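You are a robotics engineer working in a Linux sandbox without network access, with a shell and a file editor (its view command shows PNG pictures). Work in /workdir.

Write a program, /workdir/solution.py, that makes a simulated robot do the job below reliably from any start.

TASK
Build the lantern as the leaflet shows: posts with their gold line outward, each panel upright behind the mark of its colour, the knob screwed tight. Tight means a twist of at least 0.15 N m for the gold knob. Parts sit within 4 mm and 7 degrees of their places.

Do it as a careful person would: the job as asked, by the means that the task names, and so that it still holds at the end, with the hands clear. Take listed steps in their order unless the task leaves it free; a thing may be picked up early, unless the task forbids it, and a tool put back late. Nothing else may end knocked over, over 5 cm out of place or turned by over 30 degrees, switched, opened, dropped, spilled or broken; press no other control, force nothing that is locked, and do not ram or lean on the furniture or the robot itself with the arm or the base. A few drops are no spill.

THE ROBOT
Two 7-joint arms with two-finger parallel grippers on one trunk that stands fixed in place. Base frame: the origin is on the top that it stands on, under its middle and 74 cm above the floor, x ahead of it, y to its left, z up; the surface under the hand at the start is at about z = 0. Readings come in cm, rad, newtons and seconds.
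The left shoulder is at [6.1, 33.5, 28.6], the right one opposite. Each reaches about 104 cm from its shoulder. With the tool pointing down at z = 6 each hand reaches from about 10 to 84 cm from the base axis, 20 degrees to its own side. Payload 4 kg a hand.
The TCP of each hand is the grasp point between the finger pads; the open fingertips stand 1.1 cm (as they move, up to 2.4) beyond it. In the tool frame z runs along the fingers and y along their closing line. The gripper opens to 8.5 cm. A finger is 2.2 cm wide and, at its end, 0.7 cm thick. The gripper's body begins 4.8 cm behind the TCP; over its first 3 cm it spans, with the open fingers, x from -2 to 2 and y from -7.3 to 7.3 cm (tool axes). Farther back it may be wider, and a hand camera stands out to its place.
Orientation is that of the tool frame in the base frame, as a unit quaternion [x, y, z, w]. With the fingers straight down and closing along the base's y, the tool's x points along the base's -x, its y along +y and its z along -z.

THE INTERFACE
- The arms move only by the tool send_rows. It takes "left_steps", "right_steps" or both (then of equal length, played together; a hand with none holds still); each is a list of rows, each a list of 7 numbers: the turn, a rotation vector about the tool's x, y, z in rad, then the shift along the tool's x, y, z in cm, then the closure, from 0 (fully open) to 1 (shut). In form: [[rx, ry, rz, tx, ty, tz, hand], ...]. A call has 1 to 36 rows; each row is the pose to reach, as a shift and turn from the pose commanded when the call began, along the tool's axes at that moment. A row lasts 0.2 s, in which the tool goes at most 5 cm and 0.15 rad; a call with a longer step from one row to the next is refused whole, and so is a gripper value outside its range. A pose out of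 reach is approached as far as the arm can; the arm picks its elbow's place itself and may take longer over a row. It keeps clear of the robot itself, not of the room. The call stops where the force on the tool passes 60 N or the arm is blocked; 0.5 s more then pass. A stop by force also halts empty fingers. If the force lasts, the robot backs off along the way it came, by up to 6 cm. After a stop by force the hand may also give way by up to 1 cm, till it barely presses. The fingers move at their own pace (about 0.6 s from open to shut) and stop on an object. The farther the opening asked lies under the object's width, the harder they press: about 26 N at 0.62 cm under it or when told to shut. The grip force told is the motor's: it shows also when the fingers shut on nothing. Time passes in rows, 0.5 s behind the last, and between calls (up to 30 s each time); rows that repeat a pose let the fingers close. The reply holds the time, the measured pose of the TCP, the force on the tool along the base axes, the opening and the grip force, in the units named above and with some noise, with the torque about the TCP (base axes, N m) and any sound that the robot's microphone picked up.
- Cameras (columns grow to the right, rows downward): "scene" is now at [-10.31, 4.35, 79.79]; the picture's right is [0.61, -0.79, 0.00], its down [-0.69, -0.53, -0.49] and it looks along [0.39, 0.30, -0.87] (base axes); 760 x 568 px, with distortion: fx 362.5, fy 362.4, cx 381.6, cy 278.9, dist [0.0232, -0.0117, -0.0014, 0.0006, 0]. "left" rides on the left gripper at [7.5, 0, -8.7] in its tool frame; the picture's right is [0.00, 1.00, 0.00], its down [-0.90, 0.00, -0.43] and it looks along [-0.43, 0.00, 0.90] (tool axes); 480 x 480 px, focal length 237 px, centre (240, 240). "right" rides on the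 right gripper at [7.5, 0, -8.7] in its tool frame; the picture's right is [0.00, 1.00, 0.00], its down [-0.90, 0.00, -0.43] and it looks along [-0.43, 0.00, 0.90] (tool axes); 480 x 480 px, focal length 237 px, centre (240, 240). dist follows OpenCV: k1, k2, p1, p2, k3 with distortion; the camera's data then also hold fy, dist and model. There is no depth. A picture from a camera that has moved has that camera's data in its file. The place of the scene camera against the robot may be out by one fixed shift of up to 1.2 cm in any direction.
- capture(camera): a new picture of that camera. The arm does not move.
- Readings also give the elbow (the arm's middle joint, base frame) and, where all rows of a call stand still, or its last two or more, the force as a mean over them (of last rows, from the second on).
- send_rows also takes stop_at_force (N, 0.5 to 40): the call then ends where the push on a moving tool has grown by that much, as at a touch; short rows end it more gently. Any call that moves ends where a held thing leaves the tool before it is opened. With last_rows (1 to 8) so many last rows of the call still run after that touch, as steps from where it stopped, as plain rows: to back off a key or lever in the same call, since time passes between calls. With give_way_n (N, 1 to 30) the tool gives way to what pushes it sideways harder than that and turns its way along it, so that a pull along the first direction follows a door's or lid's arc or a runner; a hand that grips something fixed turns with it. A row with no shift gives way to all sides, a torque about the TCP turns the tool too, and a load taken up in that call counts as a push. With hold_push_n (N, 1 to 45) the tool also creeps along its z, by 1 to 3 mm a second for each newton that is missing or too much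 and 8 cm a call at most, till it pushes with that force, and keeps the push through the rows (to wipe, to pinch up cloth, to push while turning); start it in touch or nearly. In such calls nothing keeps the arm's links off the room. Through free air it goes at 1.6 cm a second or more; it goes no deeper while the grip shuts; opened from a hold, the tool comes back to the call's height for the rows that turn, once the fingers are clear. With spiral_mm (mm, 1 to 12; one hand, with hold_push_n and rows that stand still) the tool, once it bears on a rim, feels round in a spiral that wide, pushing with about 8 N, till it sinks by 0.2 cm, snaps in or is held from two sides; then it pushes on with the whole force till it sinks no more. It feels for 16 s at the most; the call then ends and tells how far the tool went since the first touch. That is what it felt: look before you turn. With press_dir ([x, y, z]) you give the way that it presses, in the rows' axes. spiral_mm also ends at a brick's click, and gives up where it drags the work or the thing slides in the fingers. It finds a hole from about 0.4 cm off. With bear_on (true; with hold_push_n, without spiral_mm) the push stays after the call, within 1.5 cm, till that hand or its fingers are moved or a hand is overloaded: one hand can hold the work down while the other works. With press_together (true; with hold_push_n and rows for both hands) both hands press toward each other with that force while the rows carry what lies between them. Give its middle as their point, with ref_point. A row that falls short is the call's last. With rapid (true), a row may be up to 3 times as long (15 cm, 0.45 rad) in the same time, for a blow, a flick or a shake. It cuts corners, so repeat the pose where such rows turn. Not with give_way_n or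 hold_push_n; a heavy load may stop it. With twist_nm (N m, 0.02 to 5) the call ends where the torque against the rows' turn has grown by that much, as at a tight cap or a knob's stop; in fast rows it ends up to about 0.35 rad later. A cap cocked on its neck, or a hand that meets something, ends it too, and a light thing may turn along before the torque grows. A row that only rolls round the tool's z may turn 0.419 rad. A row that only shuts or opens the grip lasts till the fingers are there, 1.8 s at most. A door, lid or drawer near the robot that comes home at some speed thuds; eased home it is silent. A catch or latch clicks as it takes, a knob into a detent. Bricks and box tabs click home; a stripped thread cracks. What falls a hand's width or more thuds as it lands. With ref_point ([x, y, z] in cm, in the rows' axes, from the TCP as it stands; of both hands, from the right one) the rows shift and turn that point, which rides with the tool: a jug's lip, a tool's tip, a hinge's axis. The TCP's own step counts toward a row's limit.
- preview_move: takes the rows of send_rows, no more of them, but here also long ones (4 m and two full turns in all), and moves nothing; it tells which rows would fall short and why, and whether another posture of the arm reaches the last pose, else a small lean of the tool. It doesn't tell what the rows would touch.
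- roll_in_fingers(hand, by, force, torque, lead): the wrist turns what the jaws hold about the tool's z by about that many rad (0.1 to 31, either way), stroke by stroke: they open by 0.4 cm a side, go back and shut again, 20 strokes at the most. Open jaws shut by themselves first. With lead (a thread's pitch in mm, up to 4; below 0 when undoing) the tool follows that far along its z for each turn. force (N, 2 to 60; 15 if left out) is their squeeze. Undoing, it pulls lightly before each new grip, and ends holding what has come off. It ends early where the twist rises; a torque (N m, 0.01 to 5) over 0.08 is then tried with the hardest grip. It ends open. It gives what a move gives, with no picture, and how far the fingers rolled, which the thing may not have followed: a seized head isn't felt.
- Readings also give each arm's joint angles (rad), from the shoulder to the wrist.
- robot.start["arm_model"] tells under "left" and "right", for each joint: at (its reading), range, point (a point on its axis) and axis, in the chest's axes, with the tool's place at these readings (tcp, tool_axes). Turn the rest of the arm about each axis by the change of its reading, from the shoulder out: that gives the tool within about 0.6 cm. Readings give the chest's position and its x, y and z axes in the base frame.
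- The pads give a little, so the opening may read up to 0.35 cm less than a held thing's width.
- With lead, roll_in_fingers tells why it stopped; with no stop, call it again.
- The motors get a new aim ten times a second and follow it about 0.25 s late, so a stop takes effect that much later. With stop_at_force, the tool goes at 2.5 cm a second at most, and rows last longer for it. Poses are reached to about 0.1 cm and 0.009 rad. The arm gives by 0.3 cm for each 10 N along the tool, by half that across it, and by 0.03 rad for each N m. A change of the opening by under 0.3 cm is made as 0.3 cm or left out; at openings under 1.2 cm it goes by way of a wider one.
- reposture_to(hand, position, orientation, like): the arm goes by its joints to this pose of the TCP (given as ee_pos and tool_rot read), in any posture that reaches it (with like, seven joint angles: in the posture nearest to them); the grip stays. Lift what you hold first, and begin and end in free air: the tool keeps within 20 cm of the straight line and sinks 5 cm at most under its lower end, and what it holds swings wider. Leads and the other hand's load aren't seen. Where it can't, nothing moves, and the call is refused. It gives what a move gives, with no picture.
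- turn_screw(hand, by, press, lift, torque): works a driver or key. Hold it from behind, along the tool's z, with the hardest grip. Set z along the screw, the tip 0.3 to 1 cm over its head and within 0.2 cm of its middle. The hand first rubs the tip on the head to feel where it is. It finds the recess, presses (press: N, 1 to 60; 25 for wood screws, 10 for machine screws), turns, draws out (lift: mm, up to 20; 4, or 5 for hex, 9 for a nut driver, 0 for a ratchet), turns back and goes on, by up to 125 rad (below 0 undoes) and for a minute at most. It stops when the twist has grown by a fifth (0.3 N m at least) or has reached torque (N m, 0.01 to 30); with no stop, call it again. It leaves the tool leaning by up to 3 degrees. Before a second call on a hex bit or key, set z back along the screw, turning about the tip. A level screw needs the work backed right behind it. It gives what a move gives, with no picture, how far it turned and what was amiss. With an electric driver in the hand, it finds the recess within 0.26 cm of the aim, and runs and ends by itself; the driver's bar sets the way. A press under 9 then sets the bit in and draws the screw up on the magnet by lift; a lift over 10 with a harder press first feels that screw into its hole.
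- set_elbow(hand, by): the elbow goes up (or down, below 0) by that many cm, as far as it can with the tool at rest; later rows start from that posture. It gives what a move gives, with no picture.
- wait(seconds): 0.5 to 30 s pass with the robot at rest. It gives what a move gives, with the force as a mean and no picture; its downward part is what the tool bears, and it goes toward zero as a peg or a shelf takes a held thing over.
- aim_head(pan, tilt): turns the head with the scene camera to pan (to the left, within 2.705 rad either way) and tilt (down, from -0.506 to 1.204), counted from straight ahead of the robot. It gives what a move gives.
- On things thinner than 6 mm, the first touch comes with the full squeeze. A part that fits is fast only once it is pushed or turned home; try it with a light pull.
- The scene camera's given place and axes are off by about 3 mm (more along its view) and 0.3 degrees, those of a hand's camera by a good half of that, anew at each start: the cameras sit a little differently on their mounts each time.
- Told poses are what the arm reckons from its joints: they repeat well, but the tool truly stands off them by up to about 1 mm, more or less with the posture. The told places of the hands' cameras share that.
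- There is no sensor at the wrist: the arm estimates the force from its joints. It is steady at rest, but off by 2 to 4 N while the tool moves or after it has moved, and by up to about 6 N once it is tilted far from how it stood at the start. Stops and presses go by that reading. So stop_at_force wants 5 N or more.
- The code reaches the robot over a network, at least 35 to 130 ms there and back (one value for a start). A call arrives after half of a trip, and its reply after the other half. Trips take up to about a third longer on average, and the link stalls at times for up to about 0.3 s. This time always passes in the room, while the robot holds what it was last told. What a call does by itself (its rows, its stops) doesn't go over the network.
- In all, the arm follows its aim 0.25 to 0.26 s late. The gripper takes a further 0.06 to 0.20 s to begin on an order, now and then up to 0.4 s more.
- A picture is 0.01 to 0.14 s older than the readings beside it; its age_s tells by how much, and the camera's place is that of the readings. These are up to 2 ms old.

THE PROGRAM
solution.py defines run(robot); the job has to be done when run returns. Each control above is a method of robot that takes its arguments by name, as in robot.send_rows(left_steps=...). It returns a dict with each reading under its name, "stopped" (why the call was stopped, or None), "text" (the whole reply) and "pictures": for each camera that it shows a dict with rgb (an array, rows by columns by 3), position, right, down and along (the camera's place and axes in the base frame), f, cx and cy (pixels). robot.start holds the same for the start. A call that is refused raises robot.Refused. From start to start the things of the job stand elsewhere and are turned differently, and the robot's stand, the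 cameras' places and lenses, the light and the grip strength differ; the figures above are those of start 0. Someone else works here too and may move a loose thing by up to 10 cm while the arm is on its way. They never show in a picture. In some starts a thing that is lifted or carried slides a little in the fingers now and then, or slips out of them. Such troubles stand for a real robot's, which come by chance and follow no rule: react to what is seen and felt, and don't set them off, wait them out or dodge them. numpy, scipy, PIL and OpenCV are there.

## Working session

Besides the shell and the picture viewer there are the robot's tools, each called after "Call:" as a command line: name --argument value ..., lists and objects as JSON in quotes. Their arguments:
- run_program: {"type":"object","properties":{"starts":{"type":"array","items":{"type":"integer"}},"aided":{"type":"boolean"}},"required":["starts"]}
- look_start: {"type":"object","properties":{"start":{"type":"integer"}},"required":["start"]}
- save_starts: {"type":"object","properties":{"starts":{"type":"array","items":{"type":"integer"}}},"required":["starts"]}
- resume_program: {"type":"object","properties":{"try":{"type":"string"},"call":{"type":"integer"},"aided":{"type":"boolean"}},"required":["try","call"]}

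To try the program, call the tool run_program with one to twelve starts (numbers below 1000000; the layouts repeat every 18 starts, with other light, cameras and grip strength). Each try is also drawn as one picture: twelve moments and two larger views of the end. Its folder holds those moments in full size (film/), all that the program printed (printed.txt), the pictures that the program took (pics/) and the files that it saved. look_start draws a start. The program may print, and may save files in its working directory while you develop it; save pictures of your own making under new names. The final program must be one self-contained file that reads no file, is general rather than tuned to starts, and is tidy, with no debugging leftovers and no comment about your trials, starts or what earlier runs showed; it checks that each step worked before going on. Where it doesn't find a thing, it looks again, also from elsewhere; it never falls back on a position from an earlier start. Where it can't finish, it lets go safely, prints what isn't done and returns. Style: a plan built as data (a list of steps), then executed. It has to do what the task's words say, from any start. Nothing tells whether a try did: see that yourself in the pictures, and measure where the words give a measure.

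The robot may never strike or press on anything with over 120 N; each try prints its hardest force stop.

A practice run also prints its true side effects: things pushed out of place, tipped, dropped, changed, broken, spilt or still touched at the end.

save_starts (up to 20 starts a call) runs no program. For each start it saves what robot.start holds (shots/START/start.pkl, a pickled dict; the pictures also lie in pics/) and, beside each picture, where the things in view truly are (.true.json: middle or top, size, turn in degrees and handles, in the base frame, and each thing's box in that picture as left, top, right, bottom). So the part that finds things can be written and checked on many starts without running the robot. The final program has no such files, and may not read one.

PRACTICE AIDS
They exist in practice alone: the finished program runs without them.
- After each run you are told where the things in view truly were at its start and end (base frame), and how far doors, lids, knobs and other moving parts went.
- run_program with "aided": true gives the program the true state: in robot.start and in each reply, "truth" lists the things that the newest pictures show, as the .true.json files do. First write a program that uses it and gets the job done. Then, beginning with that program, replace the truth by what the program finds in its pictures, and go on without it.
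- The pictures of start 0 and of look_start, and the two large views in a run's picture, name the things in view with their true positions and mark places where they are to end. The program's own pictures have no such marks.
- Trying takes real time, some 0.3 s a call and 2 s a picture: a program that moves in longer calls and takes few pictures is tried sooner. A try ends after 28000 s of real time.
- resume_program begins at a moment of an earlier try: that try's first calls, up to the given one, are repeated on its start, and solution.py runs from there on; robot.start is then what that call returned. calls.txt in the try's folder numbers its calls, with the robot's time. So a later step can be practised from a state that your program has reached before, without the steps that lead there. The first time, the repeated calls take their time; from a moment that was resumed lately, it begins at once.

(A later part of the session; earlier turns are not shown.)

```bash
cd /workdir; cat src/f_room.py
```

```text
# ---------------------------------------------------------------- moving about and looking

KINDS = ["leaflet", "roof", "foot", "crown", "post rack", "carton", "panel rack", "lamp", "knob"]
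BYSTANDERS, SMALL = ["leaflet", "carton"], ["lamp", "knob"]
CONTENTS = {"post rack": ("post", POST_SLOTS), "panel rack": ("panel", PANEL_SLOTS)}

# Views from high up: bearing from the arm's base in degrees, distance, lean in degrees.
FIRST_VIEWS = [(100, 30, 0), (65, 30, 0), (55, 36, 30), (25, 36, 30), (20, 30, 0), (-25, 30, 0), (-70, 24, 0)]
FURTHER_VIEWS = [(bearing, distance, 20) for distance in (66, 50) for bearing in (55, 40, 25, 70, 10, 90, -15)]
GLANCES = np.array(list(product((0, 6, -6, 15, -15), (0, 6, -6, 15, -15), (0, 5))))
# How far a pose may be off along and about its axes.
ON_TABLE, NEARLY, ANYHOW = (0.5, 0.5, 0, 0, 0, 0.05), (0.12, 0.12, 0.3, 0.02, 0.02, 0.03), (0.5, 0.5, 0.5, 0.06, 0.06, 0.06)
MOUNT_PLAY = (0.2, 0.2, 0.2, 0.004, 0.004, 0.004)


class Observer:
    """Knows where the things are, and takes the hand and its camera round among them."""

    def __init__(self, robot):
        self.robot = robot
        self.arm, self.idle = Arm(robot, "left"), Arm(robot, "right")
        self.chain = self.arm.chain
        self.mount = np.zeros(6)
        self.things, self.lost, self.overview, self.marks = [], [], [], []
        self.load = self.foot_pose = None

    def all(self, kind):
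        return [thing for thing in self.things if thing.kind == kind]

    def the(self, kind):
        return self.all(kind)[0]

    def standing(self, but=()):
        """The things that are not in the hand."""
        return [thing for thing in self.things if thing not in but and not (self.load and thing in self.load.part.group)]

    def space(self, without=None):
        """The room left by the things, the wall behind the leaflet, the camera mast and the other arm."""
        pose, joints, _ = self.idle.chain.forward(self.idle.angles)
        fixed = [tube(self.chain.shoulder * (1, 1, 0), self.chain.shoulder + 4 * Z, 5.2),
                 tube((0, 0, 13), (-16, 0, 75), 4.5), box((-11, 9), 8, (0, 15)).skin(2),
                 tube(pose[:3, 3], joints[5], 10)]
        for leaflet in self.all("leaflet"):
            fixed.append(moved(leaflet.pose, np.array(list(product([-12], range(-60, 61, 3), range(0, 70, 3))))))
        return Space(self.chain, np.concatenate(fixed), self.standing(without.group if without else ()))

    def travel(self, pose, angles=None):
        """Takes the hand to a pose in free air, round everything known."""
        space = self.space()
        angles = space.follow([(pose, self.arm.opening)])[1] if angles is None else angles
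        if angles is None:
            raise NoWay("a place is out of the arm's reach")
        at = self.arm.angles
        route = space.route(at, self.chain.exact(pose, angles), self.arm.opening, self.load)
        for stop in route:
            for between in np.linspace(at, stop, int(abs(stop - at)[:6].max()) + 2)[1:-1]:
                self.arm.swing(between)
            self.arm.swing(stop, pose if stop is route[-1] else None)
            at = stop

    def picture(self, of_load=False):
        """A picture from here; a held part is masked out unless it is what is looked at."""
        picture = Picture(self.robot.capture(camera="left")["pictures"]["left"], self.arm.pose, self.arm.opening, self.mount)
        if self.load and not of_load:
            self.load.part.move_to(self.arm.pose @ self.load.pose)
            picture.free = picture.without([self.load.part], margin=4)
        return picture

    def view(self, poses):
        """A picture from the first of some poses that the arm can get to, as a list of one or none."""
        for pose in poses:
            with suppress(NoWay):
                self.travel(pose)
                return [self.picture()]
        return []

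    def high_view(self, bearing, distance, lean):
        place = shift(*self.chain.base, 42 if distance < 45 else 34) @ spin(Z, bearing * DEG) @ shift(distance)
        return self.view([place @ pointing_down(0, lean * DEG) @ spin(Z, 0.5)])

    def side_view(self, place, side, height, offset=0):
        """A picture of a place from above, with the camera toward one side of it."""
        out = place[:2] - self.chain.base
        ahead = np.r_[out / norm(out), 0]
        return self.view(shift(*(place[:2] + out * (np.clip(norm(out), *span) / norm(out) - 1)), height + up)
                         @ spin(np.cross(ahead, Z), lean * DEG) @ spin(Z, side + turn) @ shift(offset) @ pointing_down(np.pi, 0)
                         for span, lean in (((24, 64), 0), ((32, 72), 20), ((40, 55), 0))
                         for up in (0, 6) for turn in (0, 0.45, -0.45))

    def glances(self, worth, count, of_load=False):
        """A picture from here, and from those free places near by where an imagined picture is worth the most."""
        space, start, near, here = self.space(), self.arm.aim, self.arm.angles, self.picture(of_load)
        least = min(1.5, 0.8 * min(space.room(near, self.arm.opening, self.load)))

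        def free(way):
            for step in np.linspace(way, 0, int(norm(way)), endpoint=False):
                pose = shift(*step) @ start
                angles = self.chain.reach(pose, near)
                if angles is None or min(space.room(self.chain.exact(pose, angles), self.arm.opening, self.load)) < least:
                    return False
            return True

        ways = []
        for way in sorted(GLANCES, key=lambda way: -worth(here.imagined(shift(*way) @ start)) * np.exp(-norm(way) / 15)):
            if len(ways) < count and all(norm(way - other) > 5.5 for other in ways) and free(way):
                ways.append(way)
        pictures = [here]
        for way in filter(np.any, ways):
            self.arm.go(shift(*way) @ start)
            pictures.append(self.picture(of_load))
            self.arm.go(start)
        return pictures

    def close_views(self, things):
        return self.glances(lambda picture: len(visible_edges(picture, things, self.standing())[0]), 2)

    def load_view(self):
        """A picture of the held part with the bare table behind it, as if taken from here."""
        points = np.concatenate([moved(self.load.pose, self.load.part.shape.skin[::3]) + way for way in (X, -X, Y, -Y)])

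        def bare(picture):
            eye = picture.pose[:3, 3]
            rays = moved(inv(picture.eye), points) @ picture.pose[:3, :3].T
            behind = eye + rays * eye[2] / np.maximum(-rays[:, 2:], 1)
            return picture.shows(behind, self.standing()).mean() ** 3

        return self.glances(bare, 1, of_load=True)[-1].imagined(self.arm.pose)

    def views_round(self, place, height, offset):
        return [picture for side in (0.4, 2.0, 3.5, 5.1) for picture in self.side_view(place, side, height, offset)]

    def find(self, thing, pictures, middle, radius, fallen=False):
        """Searches for a thing round a place, by its colours and then its edges; tells whether it was found."""
        others, tried = self.standing(thing.group), []
        for score, pose in (search_fallen if fallen else search)(thing, pictures, others, middle, radius):
            if score > (0.04 if fallen else 0.35) and len(tried) < 6 and all(norm((pose - other)[:3]) > 1.5 for _, other in tried):
                thing.move_to(pose)
                share = fit(thing, pictures, others + thing.group, 2 * np.array(ANYHOW if fallen else ON_TABLE), shift(*thing.middle),
                            reaches=(10, 8, 6, 4, 2) if thing.kind in (*BYSTANDERS, "panel") else (5, 3, 2, 1.5), members=[thing])
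                tried.append((score + share, thing.pose))
        merit, pose = max(tried, key=lambda pair: pair[0], default=(0, thing.pose))
        thing.move_to(pose)
        return merit > (0.5 if fallen else 0.7 if thing.kind in BYSTANDERS else 1.1)

    def locate(self, thing, pictures):
        """Fits a thing that rests somewhere to pictures; unless it fits very well, searches round about as well."""
        firm = [member for member in thing.group if member is thing or member.kind != "panel"]

        def merit():
            share = fit(thing, pictures, self.standing(), ON_TABLE, shift(*thing.middle), members=firm)
            return share * (agreement(firm, pictures, self.standing()) > 0)

        before = thing.pose
        if merit() < 0.8:
            best_fit(thing, [thing.pose] + ([thing.pose] if self.find(thing, pictures, thing.place, 13) else []), merit)
            nudges = [shift(*way[:3, 0]) for way in turns(spin(Z, heading(thing.pose)), 4)]
            if best_fit(thing, [thing.pose] + [nudge @ thing.pose for nudge in nudges], merit) < 0.4:
                thing.move_to(before)
                raise Trouble(f"the {thing.kind} is not where it was")

    def evidence(self, part, pictures):
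        """Fits a part that is nearly where it is believed to be; tells how well its edges and colours bear that out."""
        around = self.standing(part.group) + part.group
        share = fit(part, pictures, around, NEARLY, shift(*part.middle), reaches=(4, 3, 2, 1.5), members=[part])
        return share + agreement([part], pictures, around) / 2

    def fit_in_rack(self, part, pictures):
        """Measures how a part stands or leans in its slot; gives the share of its edges seen."""
        leans, play = ((0, 0.05, -0.05), (0.2, 0.05, 0, 0.03, 0, 0.005)) if part.kind == "panel" else ((0,), (0.2, 0.2, 0, 0, 0, 0.02))
        return best_fit(part, [part.pose @ spin(X, lean) for lean in leans],
                        lambda: fit(part, pictures, self.things, play, reaches=(4, 3, 2, 1.5)))

    def print_match(self, part, pictures):
        """How well a post's gold line or a panel's picture is seen where the part's pose has it."""
        others, found = self.standing([part]), []
        for picture in pictures:
            eye = moved(inv(part.pose), picture.pose[:3, 3])
            if part.kind == "post" and eye[0] > 0.15 * norm(eye):
                strips = moved(part.pose, np.array([[(0.6, y, z) for y in np.linspace(-0.3, 0.3, 9)] for z in np.arange(4, 11, 0.5)]))
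                strips = strips[picture.shows(strips[:, 4], others)]
                found += list((picture.sample(picture.pixels(strips)) @ (0, 1, -1)).max(1) / 100) if len(strips) else []
            if part.kind == "panel":
                sign, spots = PANEL_PRINTS[part.colour]
                spots = moved(part.pose, np.array([(x * np.sign(eye[1]), 0.2 * np.sign(eye[1]), z) for x, z in spots]))
                spots = spots[picture.shows(spots, others)]
                found += list(sign * self.colour_at(spots, [picture], []) @ (1, -1, 0) + (sign < 0)) if len(spots) else []
        return np.median(found or [0.25])

    def tell_apart(self, part, changes, pictures, play):
        """Finds which of some turns of a part agrees best with its edges and its print; gives the share of edges seen."""
        def edges():
            return fit(part, pictures, self.standing([part]) + [part], play, part.pose @ shift(*part.shape.solid.middle), reaches=(3, 2, 1.5))

        best_fit(part, [part.pose @ change for change in changes], lambda: edges() + self.print_match(part, pictures))
        return edges()

    def examine(self, part):
        """Measures a part that may lie any way from close by; tells whether it is there."""
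        pictures = self.views_round(part.middle, part.middle[2] + 17, 4)
        fit(part, pictures, self.standing([part]) + [part], ANYHOW, shift(*part.middle), reaches=(8, 5, 3, 2))
        share = self.tell_apart(part, part.shape.likenesses, pictures, ANYHOW)
        part.settle()
        return share > 0.4 and agreement([part], pictures, self.standing([part]) + [part]) > 0

    def colour_at(self, points, pictures, around):
        """The logarithms of red, green and blue at those points that the pictures show."""
        shown = [(picture, points[picture.shows(points, around)]) for picture in pictures]
        colours = [picture.sample(picture.pixels(some[:, None]))[:, 0] for picture, some in shown if len(some)]
        if not colours:
            raise Trouble("a colour can't be seen")
        return np.log(np.concatenate(colours) + 4)

    def red_or_cream(self, patches, pictures):
        """Sorts six patches of points into three red and three cream ones."""
        reds = np.array([np.median(self.colour_at(patch, pictures, self.standing()) @ (1, -1, 0)) for patch in patches])
        if np.diff(np.sort(reds)).argmax() != 2:
            raise Trouble("red and cream can't be told apart")
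        return ["red" if red > np.median(reds) else "cream" for red in reds]

    def look_again(self):
        """Checks from high up that each thing is still where it was, and looks for the lost parts."""
        self.arm.grip(OPEN)
        self.overview = [picture for view in FIRST_VIEWS for picture in self.high_view(*view)]
        for thing in self.standing():
            if not thing.holder and thing.kind not in BYSTANDERS:
                with suppress(Trouble):
                    self.locate(thing, self.overview)
        while self.lost:
            self.find_lost(*self.lost[-1])
            self.things += self.lost.pop()[0].group

    def lose(self, part, likely=()):
        """Notes that a part is no longer known to be anywhere, with the (pose, holder) pairs where it may be."""
        part.put_on(None)
        for thing in part.group:
            self.things.remove(thing)
        self.lost.append((part, likely))

    def find_lost(self, part, likely):
        """Looks for a part in the likely (pose, holder) places, then round where it was last seen, then everywhere."""
        last, pictures = part.pose, self.views_round(part.middle, 30, 7)
        leans = [np.eye(4)] + [spin(axis, lean) for axis in (X, Y) for lean in (0.1, -0.1, 0.2, -0.2) if part.kind in ("post", "panel")]
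        searches = product(((pictures, 22), (pictures + self.overview, 60)), (False, True))
        if not (best_fit(part, [pose @ lean for lean in leans for pose, _ in likely], lambda: self.evidence(part, pictures)) > 0.75
                or any(self.find(part, some, last[:3, 3], radius, fallen) and (not fallen or self.examine(part))
                       for (some, radius), fallen in searches)):
            part.move_to(last)
            raise Trouble(f"the {part.kind} is lost")
        part.settle()
        for pose, holder in likely:
            if part.is_near(pose):
                part.move_to(pose)
                part.put_on(holder)

    # ---- steps

    def park_idle_arm(self):
        """Draws the right hand up and back, out of the left arm's way."""
        pose = shift(z=36 - self.idle.aim[2, 3]) @ self.idle.aim
        self.idle.go(pose)
        out = pose[:2, 3] - self.idle.chain.base
        self.idle.go(shift(*(out * (20 / norm(out) - 1))) @ pose)

    def survey(self):
        """Finds every thing, going to further views while one is missing."""
        self.arm.go(shift(z=max(0, 38 - self.arm.aim[2, 3])) @ self.arm.aim)
        self.arm.grip(OPEN)
        self.things = []
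        self.overview = [picture for view in FIRST_VIEWS for picture in self.high_view(*view)]
        for view in [*FURTHER_VIEWS, None]:
            for kind in KINDS:
                if not self.all(kind):
                    thing = Thing(kind, np.eye(4))
                    content, slots = CONTENTS.get(kind, (None, []))
                    for slot in slots:
                        Thing(content, slot, thing)
                    areas = [(foot.place, 35) for foot in self.all("foot") if kind in SMALL] + [(self.chain.base + (35, 10), 68)]
                    if any(self.find(thing, self.overview, *area) for area in areas):
                        self.things += thing.group
            missing = [kind for kind in KINDS if kind not in BYSTANDERS and not self.all(kind)]
            if not missing:
                return
            self.overview += self.high_view(*view) if view else []
        raise Trouble("not found: " + ", ".join(missing))

    def read_foot(self):
        """Corrects the camera's mount from views all round the foot, and reads the marks' colours."""
        foot = self.the("foot")
        out = foot.place[:2] - self.chain.base
        pictures = [picture for side, height in ((2.4, 27), (0.8, 27), (-0.8, 27), (-2.4, 27), (-2.4, 36), (0.8, 36))
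                    for picture in self.side_view(foot.place, np.arctan2(out[1], out[0]) + side, height)]
        if len(pictures) < 3:
            raise Trouble("the foot can't be seen from enough sides")
        self.locate(foot, pictures)
        fit(foot, pictures, self.things, ON_TABLE, mount_play=MOUNT_PLAY)
        self.foot_pose = foot.pose
        mark = np.array([(7.24, y, FOOT_TOP) for y in (-1, 0, 1)])
        self.marks = self.red_or_cream([moved(foot.pose @ side, mark) for side in SIDES], pictures)

    def both_sides(self, rack, across):
        """Measures a rack in pictures from two opposite sides."""
        pictures = [picture for side in (across, across + np.pi)
                    for picture in self.side_view(rack.place, heading(rack.pose) + side, 24, offset=4)]
        self.locate(rack, pictures)
        return pictures

    def read_posts(self):
        """Finds the side of each post that bears the gold line."""
        rack = self.the("post rack")
        pictures = self.both_sides(rack, 0)
        for post in rack.load:
            self.tell_apart(post, turns(np.eye(4), 2), pictures, (0.1, 0.1, 0, 0, 0, 0.02))

    def read_panels(self):
        """Tells the red panels from the cream ones."""
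        rack = self.the("panel rack")
        pictures = self.both_sides(rack, np.pi / 2)
        for panel in rack.load:
            self.fit_in_rack(panel, pictures)
        faces = np.array(list(product((-2.2, -1.8, 1.8, 2.2), (-0.3, 0.3), range(3, 10))))
        colours = self.red_or_cream([moved(panel.pose, faces) for panel in rack.load], pictures + self.overview)
        for panel, colour in zip(rack.load, colours):
            panel.colour = colour
```

```bash
cd /workdir; cat src/g_build.py
```

```text
# ---------------------------------------------------------------- handling the parts

Load = namedtuple("Load", "part pose move home holder")
Fitting = namedtuple("Fitting", "kind colour seats descent")
# Heights above the place where a part is let go: from where it comes down, where it meets the rim if it
# misses, and below which it finds the rest of its way alone; fall is how far it then still has to slide.
Descent = namedtuple("Descent", "drop entry free fall", defaults=[0])

ON_TO_TOP, INTO_RACK = Descent(3, 0, 0.7), Descent(12.5, 1.6, 0.8)
POKES = [(0, 0)] + [(r * np.cos(a), r * np.sin(a)) for r, n in ((0.1, 4), (0.2, 8), (0.33, 10), (0.48, 12))
                    for a in np.arange(n) * 2 * np.pi / n]
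LEANING = 0.3
IN_HAND = (0.3, 0.05, 0.5, 0.005, 0.04, 0.02)
THREAD_PITCH_MM, SNUG_NM, TIGHT_NM, LAST_TURN = 1.0, 0.12, 0.2, 0.7


class Builder(Observer):
    """Takes the parts to their places."""

    def __init__(self, robot):
        super().__init__(robot)
        self.way_out = None
        self.variety = 0

    def moves(self, parts, places, handling, drop):
        return choose_moves(parts, places, handling, drop, self.space, self.variety) if parts and all(places) else []

    # ---- taking up

    def look_at(self, part):
        """Measures a part that is about to be gripped."""
        pictures, bearer = self.close_views([part]), part.holder or part
        try:
            self.locate(bearer, pictures)
        except Trouble:
            self.lose(bearer, [(bearer.pose, None)])
            raise
        if part.holder and part.holder.kind in CONTENTS and self.fit_in_rack(part, pictures) < 0.4:
            self.lose(part, [(part.pose, part.holder)])
            raise Trouble(f"the {part.kind} is not in its slot")

    def approach(self, move):
        """Brings the open fingers round a part; gives up if it is no longer where the grip was planned for."""
        part, planned = move.part, move.part.pose
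        ready = planned @ move.grasp @ shift(z=-BACK_OFF)
        self.travel(ready, self.chain.reach(ready, move.pick_angles))
        self.arm.grip(move.handling.opening)
        self.look_at(part)
        if part.shape.repeat == 0 and tilt(part.pose) < 0.1:
            part.move_to(shift(*part.place) @ spin(Z, heading(planned)))
        change = unscrew(inv(planned) @ part.pose)
        if norm(change[:3]) > 0.8 or norm(change[3:]) > 0.1:
            return False
        self.way_out = ready[:3, 3]
        self.arm.go(part.pose @ move.grasp, step=1.0, stop_at_force=15)
        return True

    def pinch(self, move):
        self.arm.grip(0)
        width = move.handling.width
        if not max(width - 0.65, width / 2) < self.arm.width < width + 0.3:
            self.arm.grip(move.handling.opening)
            raise Trouble(f"the fingers did not close on the {move.part.kind} as expected")

    def take(self, move, drop):
        """Grips a part, lifts it and brings it over its goal."""
        part = move.part
        self.pinch(move)
        along_pads = unscrew(inv(self.arm.pose) @ part.pose @ move.grasp) * (1, 0, 1, 0, 1, 0)
        self.load = Load(part, screw(along_pads) @ inv(move.grasp), move, part.pose, part.holder)
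        self.arm.held = self.arm.width
        part.put_on(None)
        self.way_out = self.arm.aim[:3, 3] + move.handling.rise * Z
        up = part.pose[:3, 2] if tilt(part.pose) < LEANING else Z
        self.arm.go(shift(*up * min(2.5, move.handling.rise / 2)) @ self.arm.aim, step=0.7)
        self.back_out()
        above = shift(z=drop) @ move.goal @ move.grasp
        self.travel(above, self.chain.reach(above, move.place_angles))

    def back_out(self):
        """Leaves a tight place by the way that the hand came."""
        place, self.way_out = self.way_out, None
        if place is not None:
            self.arm.go_to(place)

    # ---- setting down

    def measure_load(self):
        """Corrects where the held part sits in the fingers; a change as small as the picture's blur is half believed."""
        part, picture, tool = self.load.part, self.load_view(), self.arm.pose
        before = tool @ self.load.pose

        def merit():
            return fit(part, [picture], [part], IN_HAND, tool, reaches=(5, 3, 2, 1.5))

        if best_fit(part, [shift(z=-slide) @ before for slide in (0, 0.4, 0.8)], merit, favour=0.1) < 0.42:
            swings = [tool @ spin(Y, swing * DEG) @ self.load.pose for swing in range(-40, 41, 3)]
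            best_fit(part, [part.pose] + swings, merit, favour=0.2)
        change = unscrew(inv(before) @ part.pose)
        part.move_to(before @ screw(change * (0.5 + 0.5 * ramp(norm(change[:3]), 0.15, 0.4))))
        self.load = self.load._replace(pose=inv(tool) @ part.pose)

    def lower(self, goal, descent):
        """Brings the held part straight down to its place, feeling for the way in where it catches."""
        self.way_out = self.arm.aim[:3, 3]
        reached = deepest = descent.entry + 0.2
        middle, poke = np.zeros(2), 0
        while poke < len(POKES):
            if reached > descent.entry - 1.5:
                self.arm.go_to(self.way_out)
                self.measure_load()
                reached = max(reached, descent.entry + 0.2)
            line = shift(*(middle + POKES[poke])) @ goal @ inv(self.load.pose)
            if (norm(unscrew(inv(line) @ self.arm.aim)[3:]) > 0.12
                    and self.space().access(line, self.load.move.handling, descent.drop)[1] is None):
                raise Trouble(f"the {self.load.part.kind} has turned in the fingers")
            self.arm.go(shift(z=reached + 0.6) @ line)
            self.arm.line(shift(z=0 if descent.fall else -0.8) @ line, step=0.1, stop_at_force=7)
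            reached = (self.arm.pose @ self.load.pose)[2, 3] - goal[2, 3]
            if reached < descent.free:
                return
            self.arm.go(shift(z=reached + 0.6) @ line)
            if -0.45 < reached - descent.entry < 1:
                self.load = self.load._replace(pose=inv(line) @ shift(z=descent.entry - reached) @ line @ self.load.pose)
                reached = descent.entry
            if reached < deepest - 0.5:
                middle, poke, deepest = middle + POKES[poke], 0, reached
            poke += 1
        raise Trouble(f"the {self.load.part.kind} does not go into its place")

    def hand_over(self, goal, holder):
        """Notes that the held part now stands at its goal."""
        load, self.load, self.arm.held = self.load, None, 0
        load.part.move_to(goal)
        load.part.put_on(holder)
        self.way_out = (self.arm.aim @ shift(z=-BACK_OFF))[:3, 3]

    def let_go(self, goal, holder=None):
        opening = self.load.move.handling.opening
        self.hand_over(goal, holder)
        self.arm.grip(opening)
        self.back_out()

    def check_seated(self, part):
        """Measures a part that has been let go against its seat."""
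        pictures = self.close_views([part])
        self.locate(part.holder, pictures)
        seat = part.pose
        evidence = self.evidence(part, pictures)
        miss = unscrew(inv(seat) @ part.pose)
        part.move_to(seat)
        if evidence < 0.45 or norm(miss[:3]) > 0.4 or norm(miss[3:]) > 7 * DEG:
            self.lose(part, [(seat, part.holder)])
            raise Trouble(f"the {part.kind} does not sit in its place")

    # ---- moving a part to where it can be gripped well

    def bare_spots(self, part, radius, span):
        """Places on the bare table for a part, the roomiest and nearest first."""
        grid = np.array([xy for xy in product(range(-70, 71, 2), repeat=2) if span[0] <= np.hypot(*xy) <= span[1]]) + self.chain.base
        rooms = cKDTree(self.space(part).points[:, :2]).query(grid)[0] - radius
        disc = np.concatenate([tube((0, 0, 0), (0, 0, 0), r)[:12] for r in (radius / 2, radius + 2.5)])
        points = disc + np.c_[grid, np.zeros(len(grid))][:, None]
        bare = norm(points[..., :2] - part.middle[:2], axis=-1) < part.shape.solid.radius + 2.5
        for picture in self.overview:
            v, u, seen = picture.cells(points, picture.free)
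            bare |= seen & (picture.maps[v, u, 0] > 0.5)
        costs = np.where(bare.all(1) & (rooms > 1), norm(grid - part.place[:2], axis=1) / 5 - np.minimum(rooms, 10), np.inf)
        spots = []
        for i in np.argsort(costs):
            if len(spots) < 4 and costs[i] < costs.min() + 1 + self.variety and all(norm(grid[i] - spot) > 5 for spot in spots):
                spots.append(grid[i])
        return spots

    def standing_places(self, part, span):
        """Where a part may be stood for a new grip, each place a list of poses: a bare spot or, for a panel, a slot."""
        if part.kind == "panel":
            slots = [self.the("panel rack").pose @ slot for slot in PANEL_SLOTS]
            return [turns(slot, 2) for slot in slots if all(norm(slot[:3, 3] - panel.place) > 2 for panel in self.all("panel"))]
        spots = self.bare_spots(part, norm(part.shape.solid.corners[:, :2], axis=1).max(), span)
        return [turns(shift(*spot) @ spin(Z, heading(part.pose)), 1 if part.kind == "foot" else 12) for spot in spots]

    def beds(self, part):
        """Poses in which a part may be laid for a new grip; a panel goes on the post rack, its top jutting out."""
        solid, planes = part.shape.solid, part.shape.hull.planes
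        if part.kind == "panel":
            flat = shift(-PANEL_HEIGHT / 2 - 1.8, 0, POST_RACK[2] + 0.2) @ spin(Y, np.pi / 2) @ spin(Z, np.pi / 2)
            return [bed for k, side in enumerate(turns(self.the("post rack").pose, 4))
                    for bed in turns(side @ shift(POST_RACK[k % 2] / 2) @ flat, 2)]
        if part.kind not in FLAT_GRIPS or tilt(part.pose) < LEANING:
            return []
        flat = part.laid_flat(planes[abs(planes[:, 2]) < 0.01])
        flat = spin(Z, -np.arctan2(flat[1, 2], flat[0, 2])) @ shift(*-moved(flat, solid.middle)[:2]) @ flat
        return [side @ flat for spot in self.bare_spots(part, solid.radius + 2, (40, 56))[:2] for side in turns(shift(*spot), 6)]

    def regrip(self, part, onward, span):
        """The first of one or two moves after which onward finds a move for the part; with holder and descent."""
        holder, descent = (self.the("panel rack"), INTO_RACK) if part.kind == "panel" else (None, ON_TO_TOP)

        def first(goals, handlings, drop):
            return next((moves[0] for moves in (self.moves([part], [goals], handling, drop) for handling in handlings) if moves), None)

        def leads_on(pose, test):
            before, part.pose = part.pose, pose
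            found, part.pose = test(), before
            return found

        def stand_up():
            return first(upright, REGRIPS[part.kind], descent.drop)

        upright = [pose for place in self.standing_places(part, span) if leads_on(place[0], onward) for pose in place]
        if move := stand_up():
            return move, holder, descent
        for test in (onward, stand_up):
            if beds := [bed for bed in self.beds(part) if leads_on(bed, test)]:
                if move := first(beds, (*REGRIPS[part.kind], FLAT_GRIPS[part.kind]), ON_TO_TOP.drop):
                    return move, None, ON_TO_TOP
        return None

    def set_aside(self, part, onward, span=(32, 55)):
        """Brings a part one move nearer to where it can be gripped well; tells whether there is such a move."""
        for _ in range(3):
            if not (plan := self.regrip(part, onward, span)):
                return False
            move, holder, descent = plan
            if self.approach(move):
                self.take(move, descent.drop)
                self.lower(move.goal, descent)
                self.let_go(move.goal, holder)
                if holder or not part.shape.likenesses[1:]:
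                    self.look_at(part)
                elif not self.examine(part):
                    self.lose(part)
                    raise Trouble(f"the {part.kind} did not stay where it was put")
                return True
        raise Trouble(f"the {part.kind} keeps moving")

    def bring(self, fitting):
        """Takes the next loose part of a kind, a fallen one first, down into a free seat; gives the seat's pose."""
        foot, descent = self.the("foot"), fitting.descent
        parts = [part for part in self.all(fitting.kind) if part.holder is not foot and part.colour == fitting.colour]
        taken = [inv(foot.pose) @ part.pose for part in foot.load if part.kind == fitting.kind]
        seats = [poses for poses, mark in zip(fitting.seats, self.marks)
                 if fitting.colour in (None, mark) and all(norm((poses[0] - pose)[:3, 3]) > 2 for pose in taken)]

        def moves_for(*some):
            places = [[shift(z=descent.fall) @ foot.pose @ pose for pose in poses] for poses in seats]
            return self.moves(some, places, HANDLING[fitting.kind], descent.drop)

        for _ in range(7):
            fallen = [part for part in parts if tilt(part.pose) > LEANING]
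            for some in (fallen, [part for part in parts if part not in fallen]):
                if (moves := moves_for(*some)) or any(self.set_aside(part, partial(moves_for, part)) for part in some):
                    break
            else:
                self.lose(parts[0], [(parts[0].pose, parts[0].holder)])
                raise Trouble(f"no grip takes the {fitting.kind} off its place")
            if moves and self.approach(moves[0]):
                goal = inv(foot.pose) @ moves[0].goal
                self.take(moves[0], descent.drop)
                if self.foot_has_moved():
                    self.travel(shift(z=descent.drop) @ foot.pose @ goal @ moves[0].grasp)
                    self.foot_has_moved()
                self.lower(foot.pose @ goal, descent)
                return shift(z=-descent.fall) @ foot.pose @ goal
        raise Trouble(f"the {fitting.kind} can't be taken up")

    def foot_has_moved(self):
        """Looks past the held part at the foot; as that hides much, a small change is only partly believed."""
        foot = self.the("foot")
        self.locate(foot, self.close_views([foot]))
        change = unscrew(inv(self.foot_pose) @ foot.pose)
        clear = norm(change[:3]) > 0.35 or norm(change[3:]) > 0.05
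        self.foot_pose = self.foot_pose @ screw(change * (1 if clear else 0.2))
        foot.move_to(self.foot_pose)
        return clear

    # ---- the knob

    def roll(self, knob, by, torque):
        """Rolls the knob down its thread; tells whether it has met that torque."""
        met = self.arm.call("roll_in_fingers", None, hand=self.arm.side, by=by, force=15, lead=THREAD_PITCH_MM, torque=torque)
        self.arm.closure = 1 - self.arm.opening / OPEN
        sunk = self.arm.reply["fingers rolled"] / (2 * np.pi) * THREAD_PITCH_MM / 10
        knob.move_to(shift(z=max(KNOB_SEAT - knob.place[2], -sunk)) @ knob.pose)
        return met

    def turn_home(self, move):
        """Gives the knob its last turn, bearing down on it so that the lantern stays put."""
        self.arm.grip(move.handling.opening)
        if self.arm.angles[6] > 0:
            self.arm.go(self.arm.aim @ spin(Z, -1.5))
        self.pinch(move)
        self.arm.rows([self.arm.aim @ spin(Z, LAST_TURN * part) for part in ramp(np.arange(24), 5, 20)], hold_push_n=9)
        self.arm.grip(move.handling.opening)

    # ---- getting over troubles

    def put_back(self):
        load = self.load
        above = shift(z=load.move.handling.rise) @ load.home @ load.move.grasp
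        self.travel(above, self.chain.reach(above, load.move.pick_angles))
        self.lower(load.home, INTO_RACK if load.holder else ON_TO_TOP)
        self.let_go(load.home, load.holder)

    def free_hand(self):
        """Gets the hand high up with nothing in it."""
        if self.arm.held:
            with suppress(Slipped):
                self.back_out()
                self.put_back()
        if self.load:
            load, self.load = self.load, None
            load.part.move_to(self.arm.pose @ load.pose)
            foot = self.the("foot")
            seats = [foot.pose @ poses[0] for fitting in FITTINGS if fitting.kind == load.part.kind for poses in fitting.seats]
            under = [shift(z=seat[2, 3] - load.move.goal[2, 3]) @ load.move.goal for seat in seats
                     if norm((seat - load.move.goal)[:2, 3]) < 0.5]
            self.lose(load.part, [(load.home, load.holder)] + [(seat, foot) for seat in under])
        self.back_out()
        with suppress(Trouble):
            self.withdraw()

    def recover(self):
        self.variety += 1
        self.free_hand()
        if self.things:
            self.look_again()

    def give_up(self):
        """Sets down whatever is still held, gently, and draws the hand back."""
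        with suppress(Trouble):
            self.free_hand()
        with suppress(Trouble):
            if self.arm.held:
                self.arm.line(shift(z=-(self.arm.aim @ self.load.pose)[2, 3]) @ self.arm.aim, step=0.3, stop_at_force=7)
                self.let_go(self.arm.pose @ self.load.pose)
            self.withdraw()

    # ---- steps

    def position_foot(self):
        """Moves the foot by its rod if it stands too near the arm or too far from it to build on."""
        foot = self.the("foot")
        if not 25 < norm(foot.place[:2] - self.chain.base) < 62:
            self.look_again()
            if not self.set_aside(foot, lambda: True, (27, 60)):
                raise NoWay("there is no room for the foot")
            self.read_foot()

    def assemble(self, fitting, number=1):
        """Sees to it that so many parts of a kind sit in their seats."""
        foot = self.the("foot")
        while sum(part.kind == fitting.kind and part.colour == fitting.colour for part in foot.load) < number:
            seat = self.bring(fitting)
            part = self.load.part
            self.let_go(seat, foot)
            self.check_seated(part)

    def screw_knob(self, fitting):
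        """Starts the knob on the rod's thread, runs it down, turns it tight and tries that it holds."""
        foot, knob = self.the("foot"), self.the("knob")
        if knob.holder is foot:
            moves = self.moves([knob], [[knob.pose]], HANDLING["knob"], 1)
            if not (moves and self.approach(moves[0])):
                raise Trouble("the knob can't be reached")
            move = moves[0]
        else:
            seat = self.bring(fitting)
            move = self.load.move
            self.hand_over(seat, foot)
        if not any(self.roll(knob, 4 * np.pi, SNUG_NM) for _ in range(6)):
            self.back_out()
            self.check_seated(knob)
            raise Trouble("the knob turns without getting tight")
        for _ in range(3):
            self.turn_home(move)
            if tight := self.roll(knob, 0.3, TIGHT_NM):
                break
        self.back_out()
        knob.move_to(foot.pose @ shift(z=KNOB_SEAT))
        self.check_seated(knob)
        if not tight:
            raise Trouble("the knob is not tight yet")

    def withdraw(self):
        self.arm.go(shift(z=max(0, 34 - self.arm.aim[2, 3])) @ self.arm.aim)


# ---------------------------------------------------------------- the plan

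# Seats are in the foot's frame. A panel is let go while the fingers at its edges are still above the posts.
LAMP = Fitting("lamp", None, [turns(shift(z=FOOT_TOP), 18)], Descent(20, ROD_TOP - FOOT_TOP, 1.5))
POST = Fitting("post", None, [[corner @ shift(z=FOOT_TOP - TENON)] for corner in CORNERS], Descent(5, TENON, 0.7))
RED_PANEL = Fitting("panel", "red", [turns(side @ shift(6.235, 0, FOOT_TOP) @ spin(Z, np.pi / 2), 2) for side in SIDES],
                    Descent(10, 8.2, 3.0, 4.0))
CREAM_PANEL = RED_PANEL._replace(colour="cream")
CROWN = Fitting("crown", None, [turns(shift(z=CROWN_SEAT), 6)], Descent(9.5, ROD_TOP - CROWN_SEAT, 0.4))
ROOF = Fitting("roof", None, [turns(shift(z=ROOF_SEAT), 6)], Descent(7.5, ROD_TOP - ROOF_SEAT, 0.6))
KNOB = Fitting("knob", None, [turns(shift(z=ROD_TOP), 12)], ON_TO_TOP)
FITTINGS = [LAMP, POST, RED_PANEL, CROWN, ROOF, KNOB]

Step = namedtuple("Step", "name action arguments", defaults=[()])
PLAN = [
    Step("park the right arm", Builder.park_idle_arm),
    Step("find the parts", Builder.survey),
    Step("read the foot's marks", Builder.read_foot),
    Step("read the posts' gold lines", Builder.read_posts),
    Step("read the panels' colours", Builder.read_panels),
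    Step("put the lamp over the rod", Builder.assemble, [LAMP]),
    Step("have the foot within easy reach", Builder.position_foot),
    *(Step(f"set post {n}", Builder.assemble, [POST, n]) for n in range(1, 7)),
    *(Step(f"slide in red panel {n}", Builder.assemble, [RED_PANEL, n]) for n in range(1, 4)),
    *(Step(f"slide in cream panel {n}", Builder.assemble, [CREAM_PANEL, n]) for n in range(1, 4)),
    Step("put on the crown", Builder.assemble, [CROWN]),
    Step("put on the roof", Builder.assemble, [ROOF]),
    Step("screw the knob tight", Builder.screw_knob, [KNOB]),
    Step("take the hand clear", Builder.withdraw),
]
TRIES = 6


def carry_out(builder, step):
    """Does one step, getting over its troubles; tells whether it worked."""
    for attempt in range(TRIES):
        try:
            if attempt:
                builder.recover()
            step.action(builder, *step.arguments)
            builder.variety = 0
            return True
        except Trouble as trouble:
            print(f"{step.name}: {trouble}")
    return False


def run(robot):
    builder = Builder(robot)
    for index, step in enumerate(PLAN):
        if not carry_out(builder, step):
            builder.give_up()
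            print("Not done:", "; ".join(rest.name for rest in PLAN[index:]))
            return
    print("The lantern is built.")
```

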